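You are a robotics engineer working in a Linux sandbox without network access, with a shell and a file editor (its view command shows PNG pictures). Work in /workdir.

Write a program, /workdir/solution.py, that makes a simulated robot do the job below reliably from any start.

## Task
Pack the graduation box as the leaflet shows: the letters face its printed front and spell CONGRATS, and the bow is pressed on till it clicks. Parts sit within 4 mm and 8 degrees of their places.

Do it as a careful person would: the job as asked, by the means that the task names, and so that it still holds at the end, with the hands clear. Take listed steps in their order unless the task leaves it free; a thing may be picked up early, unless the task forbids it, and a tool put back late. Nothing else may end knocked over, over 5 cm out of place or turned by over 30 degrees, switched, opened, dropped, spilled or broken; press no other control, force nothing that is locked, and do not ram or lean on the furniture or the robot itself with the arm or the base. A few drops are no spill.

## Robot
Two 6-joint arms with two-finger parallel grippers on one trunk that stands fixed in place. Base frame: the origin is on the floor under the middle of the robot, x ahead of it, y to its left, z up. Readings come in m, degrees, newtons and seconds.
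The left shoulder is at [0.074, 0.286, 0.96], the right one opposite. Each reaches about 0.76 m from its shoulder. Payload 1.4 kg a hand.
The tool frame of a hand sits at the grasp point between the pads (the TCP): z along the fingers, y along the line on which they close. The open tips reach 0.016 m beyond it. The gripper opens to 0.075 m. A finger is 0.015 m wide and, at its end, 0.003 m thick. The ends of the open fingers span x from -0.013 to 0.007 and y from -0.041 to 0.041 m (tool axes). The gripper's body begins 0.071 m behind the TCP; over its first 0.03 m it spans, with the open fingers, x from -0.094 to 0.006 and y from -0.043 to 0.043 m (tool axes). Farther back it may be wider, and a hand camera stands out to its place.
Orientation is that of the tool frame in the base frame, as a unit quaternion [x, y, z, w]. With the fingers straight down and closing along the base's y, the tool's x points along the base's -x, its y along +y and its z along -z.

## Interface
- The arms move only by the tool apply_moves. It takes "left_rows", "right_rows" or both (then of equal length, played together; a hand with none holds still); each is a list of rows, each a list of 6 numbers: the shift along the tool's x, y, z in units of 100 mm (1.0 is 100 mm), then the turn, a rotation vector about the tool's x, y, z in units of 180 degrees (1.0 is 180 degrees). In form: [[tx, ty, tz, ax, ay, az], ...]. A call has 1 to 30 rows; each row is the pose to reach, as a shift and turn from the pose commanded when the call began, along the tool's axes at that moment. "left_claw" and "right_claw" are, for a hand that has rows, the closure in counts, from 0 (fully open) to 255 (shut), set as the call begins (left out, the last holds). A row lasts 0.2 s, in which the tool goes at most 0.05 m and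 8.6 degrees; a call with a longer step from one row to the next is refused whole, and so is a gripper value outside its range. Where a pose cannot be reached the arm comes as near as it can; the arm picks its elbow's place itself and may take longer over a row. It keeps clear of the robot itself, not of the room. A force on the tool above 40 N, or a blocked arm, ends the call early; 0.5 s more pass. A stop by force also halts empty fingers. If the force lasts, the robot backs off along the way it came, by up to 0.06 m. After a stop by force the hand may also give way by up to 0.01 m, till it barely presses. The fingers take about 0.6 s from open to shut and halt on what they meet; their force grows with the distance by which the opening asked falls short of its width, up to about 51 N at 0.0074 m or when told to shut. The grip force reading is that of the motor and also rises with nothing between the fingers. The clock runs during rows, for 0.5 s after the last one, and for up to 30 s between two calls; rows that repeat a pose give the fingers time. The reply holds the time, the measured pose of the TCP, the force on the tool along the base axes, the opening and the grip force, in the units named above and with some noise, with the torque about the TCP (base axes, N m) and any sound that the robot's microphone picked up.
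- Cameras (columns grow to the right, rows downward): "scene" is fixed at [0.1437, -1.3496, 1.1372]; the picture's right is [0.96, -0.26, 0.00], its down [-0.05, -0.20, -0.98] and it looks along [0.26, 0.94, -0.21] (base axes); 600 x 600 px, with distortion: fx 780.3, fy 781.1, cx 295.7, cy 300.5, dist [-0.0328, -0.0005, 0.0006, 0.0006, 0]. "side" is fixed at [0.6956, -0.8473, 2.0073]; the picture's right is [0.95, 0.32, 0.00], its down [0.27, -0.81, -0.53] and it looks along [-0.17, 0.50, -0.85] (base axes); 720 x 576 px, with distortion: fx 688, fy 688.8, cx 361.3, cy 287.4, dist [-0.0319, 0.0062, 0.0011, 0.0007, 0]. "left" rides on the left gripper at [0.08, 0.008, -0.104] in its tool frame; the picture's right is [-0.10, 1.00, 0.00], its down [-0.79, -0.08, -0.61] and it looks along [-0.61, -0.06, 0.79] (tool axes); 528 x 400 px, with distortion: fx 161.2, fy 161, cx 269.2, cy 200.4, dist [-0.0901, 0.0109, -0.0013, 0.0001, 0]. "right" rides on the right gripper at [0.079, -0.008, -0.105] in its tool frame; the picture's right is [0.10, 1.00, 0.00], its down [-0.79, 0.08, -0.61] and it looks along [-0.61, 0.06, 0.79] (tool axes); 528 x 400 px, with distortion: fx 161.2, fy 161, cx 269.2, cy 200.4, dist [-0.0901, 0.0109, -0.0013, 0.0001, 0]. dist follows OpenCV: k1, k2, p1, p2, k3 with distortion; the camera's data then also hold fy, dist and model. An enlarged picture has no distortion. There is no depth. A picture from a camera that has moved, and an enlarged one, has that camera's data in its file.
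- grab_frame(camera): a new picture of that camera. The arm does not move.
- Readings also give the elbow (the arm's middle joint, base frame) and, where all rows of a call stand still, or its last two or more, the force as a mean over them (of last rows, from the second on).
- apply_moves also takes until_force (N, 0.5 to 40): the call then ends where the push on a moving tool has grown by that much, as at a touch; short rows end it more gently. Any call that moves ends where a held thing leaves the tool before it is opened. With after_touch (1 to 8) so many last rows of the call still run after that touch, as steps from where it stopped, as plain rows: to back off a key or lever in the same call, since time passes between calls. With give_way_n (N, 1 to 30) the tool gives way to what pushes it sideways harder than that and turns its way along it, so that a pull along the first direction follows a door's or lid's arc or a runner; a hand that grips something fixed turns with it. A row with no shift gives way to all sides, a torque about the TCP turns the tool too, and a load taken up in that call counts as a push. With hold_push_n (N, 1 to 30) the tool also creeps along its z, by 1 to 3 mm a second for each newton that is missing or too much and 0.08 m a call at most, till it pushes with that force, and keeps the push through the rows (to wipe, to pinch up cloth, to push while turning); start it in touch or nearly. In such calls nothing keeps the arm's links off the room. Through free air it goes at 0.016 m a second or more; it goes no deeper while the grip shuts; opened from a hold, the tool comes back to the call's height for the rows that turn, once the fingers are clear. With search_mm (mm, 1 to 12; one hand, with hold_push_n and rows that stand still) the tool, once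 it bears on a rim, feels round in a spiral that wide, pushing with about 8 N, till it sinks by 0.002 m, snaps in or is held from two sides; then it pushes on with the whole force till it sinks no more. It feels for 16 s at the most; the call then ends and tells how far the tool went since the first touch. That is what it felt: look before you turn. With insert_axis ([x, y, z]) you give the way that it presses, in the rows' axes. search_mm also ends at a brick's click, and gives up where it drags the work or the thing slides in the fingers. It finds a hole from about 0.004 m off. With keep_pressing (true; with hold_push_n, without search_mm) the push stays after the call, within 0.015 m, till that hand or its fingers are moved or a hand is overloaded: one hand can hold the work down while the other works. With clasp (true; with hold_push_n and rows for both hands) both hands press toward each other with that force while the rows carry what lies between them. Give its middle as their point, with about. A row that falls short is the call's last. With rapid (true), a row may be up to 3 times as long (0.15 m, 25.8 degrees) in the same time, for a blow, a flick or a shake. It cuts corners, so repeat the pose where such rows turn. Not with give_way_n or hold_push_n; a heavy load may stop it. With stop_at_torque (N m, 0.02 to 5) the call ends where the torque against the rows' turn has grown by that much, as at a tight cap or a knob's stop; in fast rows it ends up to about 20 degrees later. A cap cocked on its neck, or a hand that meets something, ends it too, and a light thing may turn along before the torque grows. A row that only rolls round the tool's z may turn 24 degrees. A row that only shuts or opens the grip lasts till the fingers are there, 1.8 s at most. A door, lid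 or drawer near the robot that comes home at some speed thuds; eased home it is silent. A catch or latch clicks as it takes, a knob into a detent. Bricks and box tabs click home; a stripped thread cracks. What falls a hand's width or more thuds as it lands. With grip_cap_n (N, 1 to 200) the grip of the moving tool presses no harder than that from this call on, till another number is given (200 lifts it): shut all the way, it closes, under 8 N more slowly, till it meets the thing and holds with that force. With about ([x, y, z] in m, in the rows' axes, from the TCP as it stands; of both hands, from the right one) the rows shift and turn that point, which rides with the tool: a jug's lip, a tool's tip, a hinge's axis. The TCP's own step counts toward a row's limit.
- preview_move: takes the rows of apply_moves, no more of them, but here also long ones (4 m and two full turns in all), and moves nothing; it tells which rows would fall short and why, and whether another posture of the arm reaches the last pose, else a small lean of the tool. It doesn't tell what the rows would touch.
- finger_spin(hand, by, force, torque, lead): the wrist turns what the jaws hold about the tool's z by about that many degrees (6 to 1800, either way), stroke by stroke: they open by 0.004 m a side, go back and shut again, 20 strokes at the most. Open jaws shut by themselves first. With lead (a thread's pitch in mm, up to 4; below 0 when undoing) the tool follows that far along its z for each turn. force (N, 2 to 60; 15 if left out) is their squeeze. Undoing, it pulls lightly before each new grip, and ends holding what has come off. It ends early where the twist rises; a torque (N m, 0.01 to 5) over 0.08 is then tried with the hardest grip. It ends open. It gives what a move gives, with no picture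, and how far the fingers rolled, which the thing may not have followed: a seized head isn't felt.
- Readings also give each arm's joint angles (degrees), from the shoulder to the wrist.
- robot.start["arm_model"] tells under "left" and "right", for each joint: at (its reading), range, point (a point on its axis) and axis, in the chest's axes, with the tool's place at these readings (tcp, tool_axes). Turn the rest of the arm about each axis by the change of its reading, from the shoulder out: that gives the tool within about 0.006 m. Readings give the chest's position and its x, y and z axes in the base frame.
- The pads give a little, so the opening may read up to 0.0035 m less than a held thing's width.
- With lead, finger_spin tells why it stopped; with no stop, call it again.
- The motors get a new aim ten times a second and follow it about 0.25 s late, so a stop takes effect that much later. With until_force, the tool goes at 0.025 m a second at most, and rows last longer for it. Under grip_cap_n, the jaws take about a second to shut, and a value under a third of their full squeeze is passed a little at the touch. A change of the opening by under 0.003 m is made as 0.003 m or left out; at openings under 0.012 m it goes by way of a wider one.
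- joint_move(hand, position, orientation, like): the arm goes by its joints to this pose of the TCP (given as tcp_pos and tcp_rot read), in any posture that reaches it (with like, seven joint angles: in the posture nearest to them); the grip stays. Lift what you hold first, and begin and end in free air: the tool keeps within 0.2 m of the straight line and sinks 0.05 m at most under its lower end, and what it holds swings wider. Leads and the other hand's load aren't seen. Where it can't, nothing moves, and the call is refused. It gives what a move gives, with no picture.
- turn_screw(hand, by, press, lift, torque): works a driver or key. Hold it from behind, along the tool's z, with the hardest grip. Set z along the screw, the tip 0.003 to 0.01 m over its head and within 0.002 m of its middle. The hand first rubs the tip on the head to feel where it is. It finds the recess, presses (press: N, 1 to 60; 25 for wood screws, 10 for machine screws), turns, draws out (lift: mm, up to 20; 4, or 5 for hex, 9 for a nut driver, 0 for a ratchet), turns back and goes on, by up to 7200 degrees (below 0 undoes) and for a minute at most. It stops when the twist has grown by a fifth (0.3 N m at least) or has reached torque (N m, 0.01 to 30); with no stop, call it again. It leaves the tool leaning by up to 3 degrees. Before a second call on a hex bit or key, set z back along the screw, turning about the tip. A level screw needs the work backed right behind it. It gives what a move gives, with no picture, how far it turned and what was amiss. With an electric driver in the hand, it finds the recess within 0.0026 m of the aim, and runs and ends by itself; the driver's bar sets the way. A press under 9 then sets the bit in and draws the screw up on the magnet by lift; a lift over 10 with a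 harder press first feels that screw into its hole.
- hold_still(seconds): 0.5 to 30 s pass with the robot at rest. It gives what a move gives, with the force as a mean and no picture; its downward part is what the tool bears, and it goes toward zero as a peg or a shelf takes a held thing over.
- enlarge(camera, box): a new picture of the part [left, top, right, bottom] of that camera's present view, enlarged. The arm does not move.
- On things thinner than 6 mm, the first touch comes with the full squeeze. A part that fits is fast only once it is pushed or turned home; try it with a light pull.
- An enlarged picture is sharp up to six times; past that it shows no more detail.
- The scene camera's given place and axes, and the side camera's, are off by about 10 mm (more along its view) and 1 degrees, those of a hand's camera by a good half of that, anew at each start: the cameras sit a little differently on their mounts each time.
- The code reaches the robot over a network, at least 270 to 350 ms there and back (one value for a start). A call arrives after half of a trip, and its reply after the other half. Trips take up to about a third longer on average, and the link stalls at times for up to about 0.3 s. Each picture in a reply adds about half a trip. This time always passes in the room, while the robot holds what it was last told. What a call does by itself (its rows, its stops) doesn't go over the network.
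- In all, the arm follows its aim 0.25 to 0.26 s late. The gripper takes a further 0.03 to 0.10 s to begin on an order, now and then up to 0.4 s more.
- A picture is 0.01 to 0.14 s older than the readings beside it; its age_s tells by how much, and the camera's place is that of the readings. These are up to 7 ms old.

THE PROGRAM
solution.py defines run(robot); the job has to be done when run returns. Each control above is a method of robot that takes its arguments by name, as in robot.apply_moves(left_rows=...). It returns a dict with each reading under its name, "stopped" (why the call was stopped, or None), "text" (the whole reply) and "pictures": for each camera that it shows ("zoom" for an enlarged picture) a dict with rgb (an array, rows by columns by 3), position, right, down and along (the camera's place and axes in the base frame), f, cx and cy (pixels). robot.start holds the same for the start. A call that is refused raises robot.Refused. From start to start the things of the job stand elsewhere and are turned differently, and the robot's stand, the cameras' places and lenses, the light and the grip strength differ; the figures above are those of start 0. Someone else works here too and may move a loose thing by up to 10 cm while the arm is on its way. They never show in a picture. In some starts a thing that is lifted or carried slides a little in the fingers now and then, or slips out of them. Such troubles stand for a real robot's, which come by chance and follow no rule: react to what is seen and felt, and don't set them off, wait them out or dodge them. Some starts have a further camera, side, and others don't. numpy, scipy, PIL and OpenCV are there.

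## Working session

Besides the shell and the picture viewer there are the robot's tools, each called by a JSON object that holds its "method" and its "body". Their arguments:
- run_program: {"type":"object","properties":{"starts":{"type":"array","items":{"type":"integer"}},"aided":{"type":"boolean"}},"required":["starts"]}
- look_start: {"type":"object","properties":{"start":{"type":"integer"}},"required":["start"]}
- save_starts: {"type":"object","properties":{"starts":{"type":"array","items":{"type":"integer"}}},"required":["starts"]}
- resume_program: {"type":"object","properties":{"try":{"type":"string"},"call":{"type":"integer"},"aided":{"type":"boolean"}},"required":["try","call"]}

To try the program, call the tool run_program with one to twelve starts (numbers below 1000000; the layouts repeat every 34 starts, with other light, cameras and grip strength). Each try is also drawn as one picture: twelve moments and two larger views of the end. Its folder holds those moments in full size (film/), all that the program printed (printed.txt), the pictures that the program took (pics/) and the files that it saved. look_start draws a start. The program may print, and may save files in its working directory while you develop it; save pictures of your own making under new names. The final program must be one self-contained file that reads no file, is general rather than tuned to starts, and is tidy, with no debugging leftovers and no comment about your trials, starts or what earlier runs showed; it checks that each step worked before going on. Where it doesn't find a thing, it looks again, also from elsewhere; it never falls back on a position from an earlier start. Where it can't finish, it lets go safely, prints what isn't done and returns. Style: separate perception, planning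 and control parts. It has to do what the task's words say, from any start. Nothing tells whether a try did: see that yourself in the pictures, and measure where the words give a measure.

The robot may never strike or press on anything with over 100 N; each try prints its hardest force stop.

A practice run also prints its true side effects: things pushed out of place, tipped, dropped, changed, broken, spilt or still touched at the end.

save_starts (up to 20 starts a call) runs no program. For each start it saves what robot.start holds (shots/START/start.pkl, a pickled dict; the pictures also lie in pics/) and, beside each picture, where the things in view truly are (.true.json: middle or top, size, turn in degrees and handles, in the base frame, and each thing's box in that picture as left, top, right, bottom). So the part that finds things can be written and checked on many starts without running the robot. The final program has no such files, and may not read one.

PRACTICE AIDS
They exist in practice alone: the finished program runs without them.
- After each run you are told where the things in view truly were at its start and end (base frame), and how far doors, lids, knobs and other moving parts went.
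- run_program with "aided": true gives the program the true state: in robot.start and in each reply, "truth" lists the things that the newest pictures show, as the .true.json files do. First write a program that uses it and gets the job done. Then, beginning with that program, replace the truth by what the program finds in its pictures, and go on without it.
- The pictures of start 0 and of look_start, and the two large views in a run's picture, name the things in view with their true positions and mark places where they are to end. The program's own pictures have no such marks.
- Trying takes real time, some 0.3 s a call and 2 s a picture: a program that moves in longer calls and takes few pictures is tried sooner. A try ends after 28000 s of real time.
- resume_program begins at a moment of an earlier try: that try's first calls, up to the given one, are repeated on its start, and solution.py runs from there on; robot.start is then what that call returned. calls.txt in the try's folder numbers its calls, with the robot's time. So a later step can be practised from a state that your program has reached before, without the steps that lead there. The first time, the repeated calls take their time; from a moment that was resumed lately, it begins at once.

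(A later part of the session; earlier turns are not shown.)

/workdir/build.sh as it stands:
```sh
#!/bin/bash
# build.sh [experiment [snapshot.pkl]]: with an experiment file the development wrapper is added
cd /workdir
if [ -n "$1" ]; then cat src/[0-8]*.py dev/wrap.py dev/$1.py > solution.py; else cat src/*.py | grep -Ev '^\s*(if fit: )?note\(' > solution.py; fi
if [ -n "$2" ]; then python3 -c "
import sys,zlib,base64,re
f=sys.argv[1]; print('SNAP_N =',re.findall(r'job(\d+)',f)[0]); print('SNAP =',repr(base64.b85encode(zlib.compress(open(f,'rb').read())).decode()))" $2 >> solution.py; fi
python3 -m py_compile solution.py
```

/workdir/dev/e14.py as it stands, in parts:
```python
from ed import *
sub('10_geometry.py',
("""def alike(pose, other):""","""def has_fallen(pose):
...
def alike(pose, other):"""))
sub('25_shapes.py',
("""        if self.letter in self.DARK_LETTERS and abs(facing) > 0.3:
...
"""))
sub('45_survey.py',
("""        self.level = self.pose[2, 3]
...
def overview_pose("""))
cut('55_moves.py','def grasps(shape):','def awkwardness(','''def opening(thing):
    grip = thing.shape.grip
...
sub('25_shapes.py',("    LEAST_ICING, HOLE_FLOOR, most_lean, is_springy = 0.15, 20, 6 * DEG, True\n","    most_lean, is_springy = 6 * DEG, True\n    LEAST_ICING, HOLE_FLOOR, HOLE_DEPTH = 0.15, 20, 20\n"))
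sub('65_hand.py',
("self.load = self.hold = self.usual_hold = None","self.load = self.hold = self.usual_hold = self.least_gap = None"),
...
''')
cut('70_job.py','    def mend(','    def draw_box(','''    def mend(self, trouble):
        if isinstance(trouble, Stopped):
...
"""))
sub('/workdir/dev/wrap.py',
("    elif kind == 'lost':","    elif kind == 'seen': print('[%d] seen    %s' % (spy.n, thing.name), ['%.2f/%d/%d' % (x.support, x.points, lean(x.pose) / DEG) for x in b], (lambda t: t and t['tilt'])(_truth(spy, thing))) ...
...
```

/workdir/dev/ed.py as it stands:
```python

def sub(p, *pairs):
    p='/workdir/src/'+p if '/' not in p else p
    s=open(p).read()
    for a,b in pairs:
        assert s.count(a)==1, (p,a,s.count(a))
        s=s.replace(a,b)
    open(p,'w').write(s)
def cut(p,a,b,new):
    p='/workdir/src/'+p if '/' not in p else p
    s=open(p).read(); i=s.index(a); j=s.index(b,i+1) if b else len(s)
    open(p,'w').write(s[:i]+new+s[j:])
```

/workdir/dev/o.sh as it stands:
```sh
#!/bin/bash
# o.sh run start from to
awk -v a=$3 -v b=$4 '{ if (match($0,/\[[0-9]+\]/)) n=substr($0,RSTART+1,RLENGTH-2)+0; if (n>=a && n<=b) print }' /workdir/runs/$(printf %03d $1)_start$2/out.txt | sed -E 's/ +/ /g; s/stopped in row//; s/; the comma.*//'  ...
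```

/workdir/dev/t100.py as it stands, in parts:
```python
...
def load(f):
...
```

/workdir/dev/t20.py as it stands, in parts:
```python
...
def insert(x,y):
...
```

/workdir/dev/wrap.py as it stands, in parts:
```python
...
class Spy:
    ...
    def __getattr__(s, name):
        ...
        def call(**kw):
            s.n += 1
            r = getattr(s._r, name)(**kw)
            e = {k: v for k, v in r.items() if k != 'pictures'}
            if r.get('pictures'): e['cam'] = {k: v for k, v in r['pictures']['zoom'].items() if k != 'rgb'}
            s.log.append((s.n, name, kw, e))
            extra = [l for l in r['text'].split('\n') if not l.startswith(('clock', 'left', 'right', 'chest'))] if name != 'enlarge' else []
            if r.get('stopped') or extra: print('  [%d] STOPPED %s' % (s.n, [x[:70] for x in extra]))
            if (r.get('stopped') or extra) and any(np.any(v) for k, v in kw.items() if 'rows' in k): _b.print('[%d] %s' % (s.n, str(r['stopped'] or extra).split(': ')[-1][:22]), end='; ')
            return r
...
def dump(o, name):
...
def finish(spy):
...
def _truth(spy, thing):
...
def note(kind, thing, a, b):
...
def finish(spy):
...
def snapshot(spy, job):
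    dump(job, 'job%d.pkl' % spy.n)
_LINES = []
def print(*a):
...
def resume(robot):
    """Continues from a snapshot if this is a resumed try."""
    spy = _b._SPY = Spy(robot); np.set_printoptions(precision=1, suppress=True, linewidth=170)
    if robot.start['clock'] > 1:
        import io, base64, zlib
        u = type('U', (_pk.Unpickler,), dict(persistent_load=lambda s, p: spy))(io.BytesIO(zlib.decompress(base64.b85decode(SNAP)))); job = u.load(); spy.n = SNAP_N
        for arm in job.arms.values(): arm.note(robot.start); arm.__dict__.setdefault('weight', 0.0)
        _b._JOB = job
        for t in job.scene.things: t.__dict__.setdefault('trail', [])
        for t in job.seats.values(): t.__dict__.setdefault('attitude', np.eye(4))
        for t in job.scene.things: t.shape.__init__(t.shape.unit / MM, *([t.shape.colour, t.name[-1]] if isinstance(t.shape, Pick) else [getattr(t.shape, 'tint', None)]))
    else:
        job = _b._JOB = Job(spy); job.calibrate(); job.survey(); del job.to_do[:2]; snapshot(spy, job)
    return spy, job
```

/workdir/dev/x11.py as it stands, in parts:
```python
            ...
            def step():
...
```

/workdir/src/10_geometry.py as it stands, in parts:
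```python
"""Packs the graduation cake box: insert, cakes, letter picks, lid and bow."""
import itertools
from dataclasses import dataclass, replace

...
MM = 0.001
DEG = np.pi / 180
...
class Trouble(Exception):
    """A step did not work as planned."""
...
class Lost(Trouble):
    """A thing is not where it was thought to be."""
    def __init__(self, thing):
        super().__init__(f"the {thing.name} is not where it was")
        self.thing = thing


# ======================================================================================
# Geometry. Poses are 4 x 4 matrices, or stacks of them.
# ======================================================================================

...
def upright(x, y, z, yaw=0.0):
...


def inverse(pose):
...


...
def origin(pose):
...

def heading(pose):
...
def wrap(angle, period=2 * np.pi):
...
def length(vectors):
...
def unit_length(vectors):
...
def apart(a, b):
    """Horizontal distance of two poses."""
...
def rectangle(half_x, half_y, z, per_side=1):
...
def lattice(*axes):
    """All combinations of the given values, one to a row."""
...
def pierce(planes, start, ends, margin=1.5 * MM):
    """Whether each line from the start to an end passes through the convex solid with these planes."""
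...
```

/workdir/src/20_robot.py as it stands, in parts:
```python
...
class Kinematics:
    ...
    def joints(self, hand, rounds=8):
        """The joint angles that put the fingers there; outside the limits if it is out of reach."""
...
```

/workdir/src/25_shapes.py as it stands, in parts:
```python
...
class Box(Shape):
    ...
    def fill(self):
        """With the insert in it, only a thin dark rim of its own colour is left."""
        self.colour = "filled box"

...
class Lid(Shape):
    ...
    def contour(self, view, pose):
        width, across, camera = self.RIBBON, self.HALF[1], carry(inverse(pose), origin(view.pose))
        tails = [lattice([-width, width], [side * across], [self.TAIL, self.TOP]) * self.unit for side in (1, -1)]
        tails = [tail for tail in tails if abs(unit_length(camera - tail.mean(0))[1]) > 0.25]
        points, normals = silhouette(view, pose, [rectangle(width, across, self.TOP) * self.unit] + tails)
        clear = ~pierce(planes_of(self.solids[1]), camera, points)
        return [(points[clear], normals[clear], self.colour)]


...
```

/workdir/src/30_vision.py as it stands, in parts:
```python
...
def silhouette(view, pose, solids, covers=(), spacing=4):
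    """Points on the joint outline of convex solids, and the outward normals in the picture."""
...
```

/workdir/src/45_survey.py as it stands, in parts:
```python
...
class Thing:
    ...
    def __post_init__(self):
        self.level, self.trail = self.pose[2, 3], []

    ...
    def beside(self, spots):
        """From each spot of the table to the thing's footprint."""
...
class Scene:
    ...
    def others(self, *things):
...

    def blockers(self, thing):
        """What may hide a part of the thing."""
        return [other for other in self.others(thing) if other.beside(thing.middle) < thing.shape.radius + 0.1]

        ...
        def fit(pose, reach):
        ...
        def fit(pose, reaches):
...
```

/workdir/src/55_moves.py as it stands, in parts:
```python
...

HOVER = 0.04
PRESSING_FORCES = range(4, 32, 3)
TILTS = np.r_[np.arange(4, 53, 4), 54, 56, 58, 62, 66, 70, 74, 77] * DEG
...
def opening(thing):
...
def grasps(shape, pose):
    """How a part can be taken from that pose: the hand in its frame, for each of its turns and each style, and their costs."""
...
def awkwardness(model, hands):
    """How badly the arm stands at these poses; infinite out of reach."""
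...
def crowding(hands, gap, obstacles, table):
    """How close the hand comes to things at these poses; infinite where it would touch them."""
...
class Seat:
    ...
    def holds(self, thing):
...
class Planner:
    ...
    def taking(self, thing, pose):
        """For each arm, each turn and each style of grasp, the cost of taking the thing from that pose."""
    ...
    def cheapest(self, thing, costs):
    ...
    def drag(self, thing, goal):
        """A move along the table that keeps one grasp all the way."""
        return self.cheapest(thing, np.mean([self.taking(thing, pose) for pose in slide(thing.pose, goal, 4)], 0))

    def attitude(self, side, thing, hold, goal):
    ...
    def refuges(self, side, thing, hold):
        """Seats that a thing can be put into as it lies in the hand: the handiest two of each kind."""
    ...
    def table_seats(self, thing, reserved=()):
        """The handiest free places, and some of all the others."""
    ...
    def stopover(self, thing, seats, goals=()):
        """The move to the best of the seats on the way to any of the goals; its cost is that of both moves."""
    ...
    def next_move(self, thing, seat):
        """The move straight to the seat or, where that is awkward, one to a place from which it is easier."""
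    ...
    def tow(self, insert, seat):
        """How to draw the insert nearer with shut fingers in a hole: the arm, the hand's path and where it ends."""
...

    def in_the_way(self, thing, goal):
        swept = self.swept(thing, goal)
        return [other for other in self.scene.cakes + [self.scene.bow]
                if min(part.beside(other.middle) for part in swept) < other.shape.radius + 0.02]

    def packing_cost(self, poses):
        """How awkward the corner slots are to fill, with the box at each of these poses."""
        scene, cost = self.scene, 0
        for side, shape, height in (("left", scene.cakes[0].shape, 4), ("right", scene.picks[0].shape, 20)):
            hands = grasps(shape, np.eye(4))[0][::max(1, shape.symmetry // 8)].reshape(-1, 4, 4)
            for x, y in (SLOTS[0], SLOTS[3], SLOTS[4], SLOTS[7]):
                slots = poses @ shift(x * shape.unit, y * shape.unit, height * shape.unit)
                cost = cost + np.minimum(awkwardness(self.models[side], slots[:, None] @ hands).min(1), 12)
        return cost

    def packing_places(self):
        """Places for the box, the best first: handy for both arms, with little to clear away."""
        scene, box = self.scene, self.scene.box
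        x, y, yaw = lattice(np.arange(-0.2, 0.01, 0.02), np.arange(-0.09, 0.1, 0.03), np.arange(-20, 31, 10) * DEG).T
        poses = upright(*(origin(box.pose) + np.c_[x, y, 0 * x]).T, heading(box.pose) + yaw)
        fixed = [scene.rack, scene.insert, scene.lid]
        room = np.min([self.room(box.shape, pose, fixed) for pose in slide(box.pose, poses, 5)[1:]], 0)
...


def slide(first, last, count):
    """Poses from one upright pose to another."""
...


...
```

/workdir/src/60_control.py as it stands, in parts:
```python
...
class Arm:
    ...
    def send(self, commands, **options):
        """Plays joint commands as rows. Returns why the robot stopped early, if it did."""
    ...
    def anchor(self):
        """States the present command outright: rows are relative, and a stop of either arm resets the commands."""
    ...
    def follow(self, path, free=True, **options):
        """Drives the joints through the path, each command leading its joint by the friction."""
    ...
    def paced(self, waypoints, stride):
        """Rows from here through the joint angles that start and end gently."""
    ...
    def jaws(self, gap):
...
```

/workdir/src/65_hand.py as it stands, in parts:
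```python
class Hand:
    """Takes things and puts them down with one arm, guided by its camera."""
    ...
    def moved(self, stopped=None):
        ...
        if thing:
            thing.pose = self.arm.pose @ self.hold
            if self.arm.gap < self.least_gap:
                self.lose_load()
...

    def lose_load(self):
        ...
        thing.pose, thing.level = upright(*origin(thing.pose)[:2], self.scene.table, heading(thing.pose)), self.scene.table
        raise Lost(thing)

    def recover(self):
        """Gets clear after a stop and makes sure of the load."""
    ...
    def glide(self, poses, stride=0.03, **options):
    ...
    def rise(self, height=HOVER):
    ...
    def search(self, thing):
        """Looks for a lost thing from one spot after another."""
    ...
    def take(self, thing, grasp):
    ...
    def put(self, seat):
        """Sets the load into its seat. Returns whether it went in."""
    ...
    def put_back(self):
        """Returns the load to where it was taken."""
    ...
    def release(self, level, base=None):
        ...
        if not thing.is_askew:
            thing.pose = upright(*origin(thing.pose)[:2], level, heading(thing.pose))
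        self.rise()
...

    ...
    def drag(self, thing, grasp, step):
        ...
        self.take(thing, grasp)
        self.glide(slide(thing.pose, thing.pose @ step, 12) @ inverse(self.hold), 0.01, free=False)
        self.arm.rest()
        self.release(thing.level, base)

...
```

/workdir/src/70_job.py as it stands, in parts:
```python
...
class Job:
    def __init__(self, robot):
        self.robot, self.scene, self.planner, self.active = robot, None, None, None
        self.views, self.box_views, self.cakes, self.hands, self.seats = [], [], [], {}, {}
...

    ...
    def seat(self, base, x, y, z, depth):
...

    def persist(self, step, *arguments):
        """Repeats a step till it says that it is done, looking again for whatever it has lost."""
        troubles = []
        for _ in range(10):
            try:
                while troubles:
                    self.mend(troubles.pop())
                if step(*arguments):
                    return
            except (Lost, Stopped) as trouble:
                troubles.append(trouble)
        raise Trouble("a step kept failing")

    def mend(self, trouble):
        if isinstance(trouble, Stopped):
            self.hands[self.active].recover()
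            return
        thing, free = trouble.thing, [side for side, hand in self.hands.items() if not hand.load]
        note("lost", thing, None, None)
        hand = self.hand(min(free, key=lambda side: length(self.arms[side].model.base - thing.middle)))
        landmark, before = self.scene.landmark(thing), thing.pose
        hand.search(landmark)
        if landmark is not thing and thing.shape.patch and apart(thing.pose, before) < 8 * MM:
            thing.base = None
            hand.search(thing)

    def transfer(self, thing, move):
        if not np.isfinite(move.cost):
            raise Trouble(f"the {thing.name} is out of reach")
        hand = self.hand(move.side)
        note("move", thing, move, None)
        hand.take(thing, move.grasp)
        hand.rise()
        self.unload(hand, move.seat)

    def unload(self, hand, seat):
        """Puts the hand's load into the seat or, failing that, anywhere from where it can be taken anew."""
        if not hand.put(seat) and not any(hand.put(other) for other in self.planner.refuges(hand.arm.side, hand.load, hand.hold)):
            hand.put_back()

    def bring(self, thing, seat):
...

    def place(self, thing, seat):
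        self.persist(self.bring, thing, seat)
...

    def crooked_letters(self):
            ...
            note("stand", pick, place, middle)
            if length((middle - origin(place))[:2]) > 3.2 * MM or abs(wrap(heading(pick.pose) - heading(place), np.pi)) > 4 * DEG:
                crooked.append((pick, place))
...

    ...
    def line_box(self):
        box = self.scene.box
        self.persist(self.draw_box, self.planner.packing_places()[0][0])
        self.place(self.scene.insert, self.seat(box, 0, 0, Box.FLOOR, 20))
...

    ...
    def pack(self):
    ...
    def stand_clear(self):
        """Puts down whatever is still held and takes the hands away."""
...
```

View /workdir/dev/g.png

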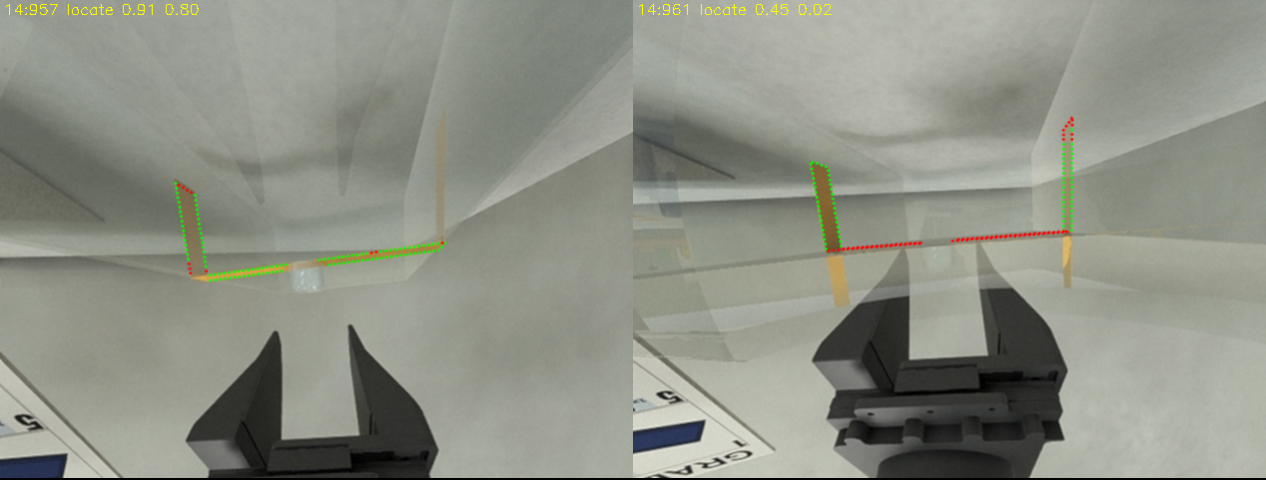

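```bash
cd /workdir/dev && sed -n 1,15p ../src/10_geometry.py; python3 - <<'E'
from ed import *
sub('10_geometry.py',('import itertools\n','import contextlib\nimport itertools\n'),
('''        self.thing = thing
''','''        self.thing = thing


class Unseen(Lost):
    """A picture does not show a thing where it was thought to be."""
'''))
cut('25_shapes.py','        tails = [lattice([-width, width]','        clear = ~pierce(',
'''        pieces = [(lattice([-width, width], [side * across], [self.TAIL, self.TOP]) * self.unit, Y, 0.25) for side in (1, -1)]
        pieces.append((rectangle(width, across, self.TOP) * self.unit, Z, 0.12))
        facing = [piece for piece, normal, least in pieces if abs(unit_length(camera - piece.mean(0))[normal]) > least]
        points, normals = silhouette(view, pose, facing)
''')
sub('25_shapes.py',('''only a thin dark rim of its own colour is left."""
        self.colour = "filled box"''','''only a thin dark rim of its own colour is left to see and to hold."""
        self.colour, self.grip = "filled box", replace(self.grip, height=21, floor=18, slack=7)'''))
sub('45_survey.py',('self.level, self.trail = self.pose[2, 3], []','self.level, self.trail, self.false_alarms = self.pose[2, 3], [], 0'))
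sub('65_hand.py',('''            thing.pose = self.arm.pose @ self.hold
''','''            self.scene.move(thing, self.arm.pose @ self.hold)
'''),
('''            raise Lost(thing)
        if fit.support > thing.shape.usable_support:''','''            if thing.false_alarms < 2:
                raise Unseen(thing)
        elif fit.support > thing.shape.usable_support:'''),
('''            thing.pose = upright(*origin(thing.pose)[:2], level, heading(thing.pose))''','''            self.scene.move(thing, upright(*origin(thing.pose)[:2], level, heading(thing.pose)))'''),
('''        self.glide(slide(thing.pose, thing.pose @ step, 12) @ inverse(self.hold), 0.01, free=False)
''','''        with contextlib.suppress(Stopped):
            self.glide(slide(thing.pose, thing.pose @ step, 12) @ inverse(self.hold), 0.01, free=False)
'''))
sub('55_moves.py',('''        return self.cheapest(thing, np.mean([self.taking(thing, pose) for pose in slide(thing.pose, goal, 4)], 0))
''','''        costs = []
        for pose in slide(goal, thing.pose, 4):
            self.scene.move(thing, pose)
            costs.append(self.taking(thing, pose))
        return self.cheapest(thing, np.mean(costs, 0))
'''))
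cut('55_moves.py','    def in_the_way','    def packing_cost',
'''    def in_the_way(self, thing, goal):
        swept = self.swept(thing, goal)
        return [other for other in self.scene.loose_things if min(part.beside(other.middle) for part in swept)
                < min(other.shape.radius + 0.02, thing.beside(other.middle) - 3 * MM)]

''')
cut('55_moves.py','    def packing_places','def slide(',
'''    def blocking_cost(self, poses):
        """How much harder it is to take the far ones of the small things, with the full box at each of these poses."""
        full_box, cost = Thing("full box", self.scene.lid.shape, np.eye(4)), 0
        for thing in self.scene.loose_things:
            hands, styles = grasps(thing.shape, thing.pose)
            hands = thing.pose @ hands
            costs = styles + np.min([awkwardness(model, hands) for model in self.models.values()], 0)
            if 1.5 < costs.min() < np.inf:
                costs += crowding(hands, opening(thing), self.scene.others(thing, *self.scene.stack(self.scene.box)), self.scene.table)
                best = np.unravel_index(np.argsort(costs, None)[:40], costs.shape)
                blocked = costs[best] + crowding(inverse(poses)[:, None] @ hands[best], opening(thing), [full_box], -1)
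                cost = cost + np.minimum(blocked.min(1), 40)
        return cost

    def packing_places(self):
        """Places for the box that are better than its own, the best first: handy for both arms, with little to clear away."""
        scene, box = self.scene, self.scene.box
        x, y, yaw = lattice(np.arange(-0.2, 0.05, 0.02), np.arange(-0.09, 0.1, 0.03), np.arange(-20, 31, 10) * DEG).T
        poses = upright(*(origin(box.pose) + np.c_[x, y, 0 * x]).T, heading(box.pose) + yaw)
        fixed = [thing for thing in (scene.rack, scene.insert, scene.lid, scene.leaflet) if not thing.base]
        room = np.array([self.room(box.shape, pose, fixed) for pose in slide(box.pose, poses, 5)])
        poses = np.r_[[box.pose], poses[(room[1:].min(0) > np.minimum(room[0], 0.02)) & (room[-1] > 0.02)]]
        cost = self.packing_cost(poses) + self.blocking_cost(poses) + 4 * (np.arange(len(poses)) > 0)
        cost += [len(self.in_the_way(box, pose)) for pose in poses]
        return poses[np.argsort(cost)[:np.sum(cost < cost[0])]]


''')
sub('45_survey.py',('''    def blockers(self''','''    def stack(self, bottom):
        return [thing for thing in self.things if thing.bottom is bottom]

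    @property
    def loose_things(self):
        """The cakes and the bow, as far as they are on the table."""
        return [thing for thing in self.cakes + [self.bow] if not thing.base]

    def blockers(self'''))
cut('70_job.py','    def persist(','    def place(',
'''    def persist(self, step, *arguments):
        """Repeats a step till it says that it is done, looking again for whatever it has lost."""
        troubles = []
        for thing in self.scene.things:
            thing.false_alarms = 0
        for _ in range(14):
            try:
                while troubles:
                    self.mend(troubles.pop())
                self.unload()
                if step(*arguments):
                    return
            except (Lost, Stopped) as trouble:
                troubles.append(trouble)
        raise Trouble("a step kept failing")

    def mend(self, trouble):
        if isinstance(trouble, Stopped):
            self.hands[self.active].recover()
            return
        thing, free = trouble.thing, [side for side, hand in self.hands.items() if not hand.load]
        note("lost", thing, None, None)
        hand = self.hand(min(free, key=lambda side: length(self.arms[side].model.base - thing.middle)))
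        landmark, before = self.scene.landmark(thing), thing.pose
        hand.search(landmark)
        if landmark is not thing and thing.shape.patch and apart(thing.pose, before) < 8 * MM:
            thing.base = None
            hand.search(thing)
        thing.false_alarms += isinstance(trouble, Unseen) and apart(thing.pose, before) < 8 * MM

    def transfer(self, thing, move):
        if not np.isfinite(move.cost):
            raise Trouble(f"the {thing.name} is out of reach")
        hand, self.destination = self.hand(move.side), move.seat
        note("move", thing, move, None)
        hand.take(thing, move.grasp)
        hand.rise()
        self.unload()

    def unload(self):
        """Puts what is held into its seat or, failing that, anywhere from where it can be taken anew."""
        for side, hand in self.hands.items():
            if hand.load and not self.hand(side).put(self.destination):
                if not any(hand.put(seat) for seat in self.planner.refuges(side, hand.load, hand.hold)):
                    hand.put_back()

    def bring(self, thing, seat):
        """One move towards having the thing in its seat. Returns whether it is there."""
        if seat.holds(thing):
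            return True
        move = self.planner.next_move(thing, seat)
        if move.cost > AWKWARD and not self.scene.lid.base and not self.draw_box():
            return False
        if move.cost > AWKWARD and thing is self.scene.insert:
            side, path, end = self.planner.tow(thing, seat)
            self.hand(side).tow(thing, path, end)
        else:
            self.transfer(thing, move)
        note("result", thing, seat, None)
        return seat.holds(thing)

    def draw_box(self):
        """One move towards having the box where it is best packed. Returns whether it is there."""
        box = self.scene.box
        for goal in self.planner.packing_places()[:12]:
            obstacles, way = self.planner.in_the_way(box, goal), self.planner.swept(box, goal)
            if not all(np.isfinite(self.planner.taking(thing, thing.pose)).any() for thing in obstacles):
                continue
            for thing in obstacles:
                self.transfer(thing, self.planner.stopover(thing, self.planner.table_seats(thing, reserved=way)))
            move = self.planner.drag(box, goal)
            note("move", box, move, None)
            if np.isfinite(move.cost):
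                self.hand(move.side).drag(box, move.grasp, inverse(box.pose) @ goal)
                return False
        return True

''')
sub('70_job.py',('self.persist(self.draw_box, self.planner.packing_places()[0][0])','self.persist(self.draw_box)'),
('self.robot, self.scene, self.planner, self.active = robot, None, None, None','self.robot = robot\n        self.scene = self.planner = self.active = self.destination = None'))
sub('55_moves.py',('HOVER = 0.04\n','HOVER, AWKWARD = 0.04, 16\n'))
sub('/workdir/dev/wrap.py',("t.__dict__.setdefault('trail', [])","t.__dict__.setdefault('false_alarms', 0)"))
E
grep -n "^X, Y, Z\|X, Y, Z =" ../src/10_geometry.py; cat > t104.py <<'E'
from t100 import *
for st,f in sorted(best.items()):
  job=load(f); sc=job.scene; P=job.planner; box=sc.box; out=[]; t0=time.time()
  for k in range(4):
    out.append('(%.2f %.2f %d)'%(*origin(box.pose)[:2],wrap(heading(box.pose)+np.pi/2,np.pi)/DEG))
    G=P.packing_places()
    if not len(G): break
    for i,goal in enumerate(G[:12]):
      way=P.in_the_way(box,goal)
      for t in way: mv=P.stopover(t,P.table_seats(t,P.swept(box,goal))); t.pose=mv.seat.pose; out.append('%s:%.0f'%(t.name[:3],mv.cost))
      c=P.drag(box,goal).cost; out.append('drag%d %.0f'%(i,c))
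      if np.isfinite(c): box.pose=goal; break
  print(st,*out,'cakes %.0f'%max(P.taking(c,c.pose).min() for c in sc.cakes),'picks %.0f'%max(P.taking(c,c.pose).min() for c in sc.picks),'%.0fs'%(time.time()-t0))
E
python3 t104.py
```

```text
"""Packs the graduation cake box: insert, cakes, letter picks, lid and bow."""
import itertools
from dataclasses import dataclass, replace

import cv2
import numpy as np
from scipy.optimize import least_squares, linear_sum_assignment
from scipy.spatial import ConvexHull
from scipy.spatial.transform import Rotation

MM = 0.001
DEG = np.pi / 180
X, Y, Z = range(3)


14:X, Y, Z = range(3)
0 (0.52 -0.02 5) cakes 4 picks 0 4s
1 (0.51 0.03 0) drag0 0 (0.49 -0.00 19) cakes 2 picks 0 6s
2 (0.64 -0.00 -16) lem:0 drag0 1 (0.48 -0.00 3) cakes 1 picks 0 8s
3 (0.54 -0.02 4) red:0 bow:0 drag0 0 (0.44 -0.02 14) cakes 4 picks 0 8s
4 (0.50 -0.10 -7) cakes 2 picks 0 3s
5 (0.63 0.03 9) red:0 bow:1 drag0 1 (0.55 0.06 29) cakes 4 picks 1 7s
6 (0.59 -0.06 -20) lem:0 lem:0 bow:0 drag0 0 (0.45 -0.03 9) cakes 1 picks 0 11s
7 (0.64 -0.09 3) cho:1 lem:0 lem:0 bow:0 drag0 1 (0.48 -0.03 33) cakes 0 picks 0 10s
8 (0.59 -0.08 -6) cho:0 lem:0 drag0 0 (0.41 -0.08 3) cakes 0 picks 0 8s
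9 (0.59 0.11 1) bow:0 drag0 0 (0.47 0.08 1) cakes 7 picks 1 5s
10 (0.60 -0.03 -22) cho:0 bow:0 drag0 0 (0.44 -0.03 7) cakes 2 picks 0 7s
11 (0.60 -0.04 10) lem:1 lem:0 bow:0 drag0 1 (0.44 -0.04 30) cakes 0 picks 0 13s
12 (0.42 -0.09 -3) cakes 1 picks 0 4s
13 (0.44 -0.05 3) cakes 2 picks 0 4s
14 (0.54 -0.02 -2) cakes 0 picks 0 3s
15 (0.59 0.04 2) cho:0 lem:0 bow:0 drag0 1 (0.49 -0.02 12) cakes 5 picks 1 8s
16 (0.58 0.02 8) cho:0 lem:0 bow:0 drag0 1 (0.42 -0.01 8) cakes 0 picks 0 6s
```

```bash
cd /workdir && sed -i 's/np.arange(-20, 31, 10) \* DEG).T/np.arange(-24, 25, 12) * DEG).T/' src/55_moves.py; ls runs/064_start14 | grep job9; f=$(ls runs/064_start14/job9[0-9][0-9].pkl | tail -1); ./build.sh x7 $f; echo $f
```

```text
ls: cannot access 'runs/064_start14/job9[0-9][0-9].pkl': No such file or directory
```

```bash
cd /workdir && ls runs/064_start14 | tr '\n' ' '; du -sh runs/064_start14/*.pkl | tail -3; grep -n "result" runs/064_start14/out.txt | tail -3
```

```text
calls.txt film film.png job108.pkl job145.pkl job178.pkl job224.pkl job258.pkl job292.pkl job336.pkl job367.pkl job408.pkl job441.pkl job479.pkl job677.pkl job715.pkl job765.pkl job797.pkl job829.pkl job84.pkl job879.pkl log.pkl out.txt pics printed.txt solution.py 312K	runs/064_start14/job84.pkl
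316K	runs/064_start14/job879.pkl
6.6M	runs/064_start14/log.pkl
497:[797] result  pick A      -0.7  -0.4   1.5 yaw 0.9 True
522:[829] result  pick T      -0.2   0.6   0.9 yaw 0.8 True
562:[879] result  pick S       0.8  -0.7   0.7 yaw -0.3 True
```

```bash
cd /workdir && dev/o.sh 64 14 879 944 100 | grep -E "stand|==|gripped"; dev/o.sh 64 14 830 879 100 | grep -E "miss|seated|hover"; ./build.sh x7 runs/064_start14/job879.pkl
```

```text
[884] stand pick C -1.1 0.5 yaw 1.0 truth 0.3 -0.1 tilt 5
[885] stand pick O -2.1 1.4 yaw -0.2 truth -1.1 0.9 tilt 0
[886] stand pick N -2.8 3.5 yaw -0.7 truth -2.5 2.9 tilt 5
[887] stand pick G -2.4 3.4 yaw -0.4 truth -1.8 3.1 tilt 5
[888] stand pick R -2.4 -2.2 yaw -0.3 truth -1.2 -2.2 tilt 2
[889] stand pick A -2.4 -1.1 yaw 1.4 truth -1.6 -1.1 tilt 2
[890] stand pick T -2.1 -1.1 yaw 0.9 
[891] stand pick S -0.0 -0.0 yaw 0.2 
== pick N right tilt 36 cost 1.5 
[901] gripped pick N err -1.2 0.1 -2.7 | 0.1 0.5 -0.2 gap 26.8 grip 12.7 F 0.2 0.0 1.0 J3 68
== pick G right tilt 32 cost 1.0 
[917] gripped pick G err -0.8 0.8 -0.4 | -0.0 0.3 2.7 gap 26.8 grip 11.1 F -0.9 -0.4 -0.1 J3 75
== pick R left tilt 24 cost 0.7 
[935] gripped pick R err -1.0 0.6 -2.4 | 0.1 0.4 0.9 gap 27.0 grip 11.2 F -0.5 0.4 0.0 J3 76
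[847] miss pick S max 2.4 z 19.3 19.3
[848] hover pick S err -1.1 -0.6 -1.5 | 0.2 0.2 -0.2 gap 26.8 grip 14.7 F 0.8 -1.4 0.6 J3 75
[852] miss pick S max 1.6 z -1.4 -1.4
[854] hover pick S err 1.8 0.3 0.2 | -0.0 -0.1 0.1 gap 26.8 grip 15.1 F 0.2 0.2 0.4 J3 75
[858] miss pick S max 1.5 z -0.2 -0.2
[860] hover pick S err -2.0 -0.4 -0.7 | -0.2 -0.0 0.2 gap 26.8 grip 14.6 F 1.1 -0.2 0.3 J3 76
[864] miss pick S max 1.9 z -0.8 -0.8
[866] hover pick S err 0.8 0.5 -0.4 | 0.1 0.3 0.2 gap 26.8 grip 15.0 F 1.0 -0.3 1.2 J3 75
[870] miss pick S max 0.4 z -0.7 -0.7
[871] seated pick S err 0.4 0.0 -0.5 | 0.1 0.3 0.0 gap 26.8 grip 14.6 F -0.6 -0.2 1.0 J3 77
[873] miss pick S max 1.2 z -0.5 -0.5
[874] seated pick S err 0.8 -0.1 0.4 | 0.0 -0.1 -0.2 gap 26.8 grip 14.5 F -3.3 -1.2 0.9 J3 75
[876] miss pick S max 0.5 z 0.7 0.7
```

{"method": "resume_program", "body": {"try": "runs/064_start14", "call": 879, "aided": true}}

```text
start 14: the program ran to its end; ended at 1819 s after 233 calls; force stops 0; side effects: none; picture: runs/065_start14/film.png
truly, at the start (base frame, m): graduation gift box middle [0.543, -0.024, 0.751], turned -93.0 degrees; card insert middle [0.727, -0.397, 0.756], turned -22.0 degrees; chocolate bite cake middle [0.554, 0.35, 0.758], turned 71.0 degrees; lemon bite cake middle [0.405, 0.376, 0.758], turned 9.0 degrees; red velvet bite cake middle [0.394, 0.128, 0.758], turned -142.0 degrees; lemon bite cake middle [0.5, 0.265, 0.758], turned -178.0 degrees; lemon bite cake middle [0.55, 0.433, 0.758], turned -88.0 degrees; red velvet bite cake middle [0.405, 0.227, 0.758], turned -50.0 degrees; lemon bite cake middle [0.454, 0.459, 0.758], turned -169.0 degrees; chocolate bite cake middle [0.4, 0.054, 0.758], turned -24.0 degrees; red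 letter pick middle [0.39, -0.331, 0.77], turned -77.0 degrees; orange letter pick middle [0.452, -0.367, 0.77], turned -77.0 degrees; yellow letter pick middle [0.367, -0.234, 0.77], turned -77.0 degrees; green letter pick middle [0.429, -0.271, 0.77], turned -77.0 degrees; teal letter pick middle [0.402, -0.379, 0.77], turned -77.0 degrees; blue letter pick middle [0.418, -0.222, 0.77], turned -77.0 degrees
truly, at the end (base frame, m): graduation gift box middle [0.544, -0.023, 0.751], turned -93.0 degrees; card insert middle [0.544, -0.023, 0.759], turned 87.0 degrees; chocolate bite cake middle [0.58, 0.066, 0.762], turned 21.0 degrees; lemon bite cake middle [0.509, -0.05, 0.762], turned -55.0 degrees; red velvet bite cake middle [0.573, -0.053, 0.762], turned 143.0 degrees; lemon bite cake middle [0.516, 0.067, 0.762], turned 112.0 degrees; lemon bite cake middle [0.578, 0.006, 0.762], turned -119.0 degrees; red velvet bite cake middle [0.512, 0.009, 0.762], turned -69.0 degrees; lemon bite cake middle [0.571, -0.113, 0.762], turned 107.0 degrees; chocolate bite cake middle [0.507, -0.11, 0.762], turned -25.0 degrees; red letter pick middle [0.58, 0.064, 0.788], turned -92.0 degrees; orange letter pick middle [0.578, 0.006, 0.788], turned -94.0 degrees; yellow letter pick middle [0.575, -0.053, 0.788], turned -93.0 degrees; green letter pick middle [0.572, -0.112, 0.788], turned -93.0 degrees; teal letter pick middle [0.515, 0.068, 0.788], turned -93.0 degrees; blue letter pick middle [0.512, 0.01, 0.788], turned -92.0 degrees
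[1107] snap']; DONE
```

```bash
cd /workdir && sed -i 's/> 3.2 \* MM or abs/> 3 * MM or abs/' src/70_job.py; dev/o.sh 65 14 940 1110 100 | grep -E "==|result|LOST|seated" | cut -c1-90; cat > dev/x12.py <<'E'
def run(robot):
    import traceback
    try:
        spy, job = resume(robot); sc = job.scene; rng = np.random.default_rng(int(sc.table * 1e6))
        if not hasattr(job, 'drops'):
            T = list(rng.choice(sc.cakes, 3, replace=False)) + list(rng.choice(sc.picks, 3, replace=False)) + [t for t in (sc.bow, sc.lid, sc.insert) if rng.random() < 0.6]
            job.drops = {t: ('rise' if rng.random() < 0.5 else 'go', rng.random()) for t in T}
        glide = Hand.glide
        def glide2(self, poses, stride=0.03, **o):
            kind, u = job.drops.get(self.load, (None, 0)); arm = self.arm
            if kind == 'rise' or kind == 'go' and apart(poses[0], poses[-1]) > 0.08:
                t = self.load; del job.drops[t]; t.trail += list(origin(poses @ self.hold))
                claw = [e[2][arm.side + '_claw'] for e in spy.log if arm.side + '_claw' in e[2]][-1]
                J = arm.paced(arm.model.joints(poses)[1:], stride); n = max(2, len(J) - 3) if kind == 'rise' else max(2, int(len(J) * (0.2 + 0.7 * u * u)))
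                arm.follow(J[:n]); arm.follow(J[n - 1:n + 2], free=False, **arm.jaws(arm.gap + 0.012)); arm.anchor()
                arm.send([arm.command] * 3, **{arm.side + '_claw': claw}); tr = _truth(spy, t)
                print('[%d] DROP' % spy.n, t.name, kind, tr and tr['tilt']); _b.print('drop', t.name[:6], tr and tr['tilt'], end='; ')
                return self.moved('the held thing left the tool')
            return glide(self, poses, stride, **o)
        Hand.glide = glide2
        job.pack(); job.stand_clear(); _b.print('DONE')
    except Trouble as e: _b.print('TROUBLE', e)
    except Exception as e: print(traceback.format_exc()); _b.print('CRASH', repr(e)[:100])
    finally: finish(_b._SPY)
E
python3 - <<'E'
import sys; sys.path.insert(0,'/workdir/dev')
from ed import *
sub('/workdir/dev/wrap.py',("if (r.get('stopped') or extra) and any(","if (r.get('stopped') or extra) and 'grip_cap_n' not in kw and any("),
("    dump(job, 'job%d.pkl' % spy.n)","    job.box_views = []; dump(job, 'job%d.pkl' % spy.n)"))
E
./build.sh x12
```

```text
== lid left tilt 62 cost 13.3 lean 0 hand 62 -> table lean 0
[970] seated lid err 3.4 0.6 3.6 | 0.0 -0.7 -0.1 gap 20.0 grip 16.0 F -0.7 1.3 0.3 J3 133
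[981] seated lid err 1.5 -0.0 3.9 | 0.2 -0.6 -0.4 gap 20.0 grip 17.0 F -1.3 -1.1 -0.4 J3 1
[992] seated lid err 4.3 1.6 5.6 | 0.3 -1.0 0.0 gap 20.0 grip 17.0 F -2.5 -0.2 0.5 J3 132
[1003] seated lid err 1.4 -0.0 3.0 | 0.0 -0.3 -0.2 gap 20.0 grip 16.4 F -1.4 -0.6 0.2 J3 1
[1014] seated lid err 0.7 0.8 3.4 | -0.0 -0.6 0.3 gap 20.0 grip 16.2 F -0.6 -0.3 0.7 J3 12
[1020] result lid -235.3 0.3 -3.1 yaw -87.5 False
== lid left tilt 36 cost 3.5 
[1041] seated lid err 4.5 1.6 16.8 | 0.1 -1.6 0.3 gap 20.3 grip 17.9 F -0.4 2.1 3.9 J3 60
[1054] seated lid err 0.1 -0.2 0.2 | -0.2 -0.1 0.2 gap 20.3 grip 16.5 F 0.1 0.4 0.1 J3 66
[1060] result lid -0.3 0.0 0.4 yaw -0.8 True
== bow right tilt 32 cost 1.7 
[1089] seated bow err 0.5 0.6 0.2 | 0.1 0.1 0.1 gap 46.8 grip 7.0 F 0.4 -0.5 1.6 J3 71
[1094] result bow 1.1 0.1 0.4 yaw 88.9 True
```

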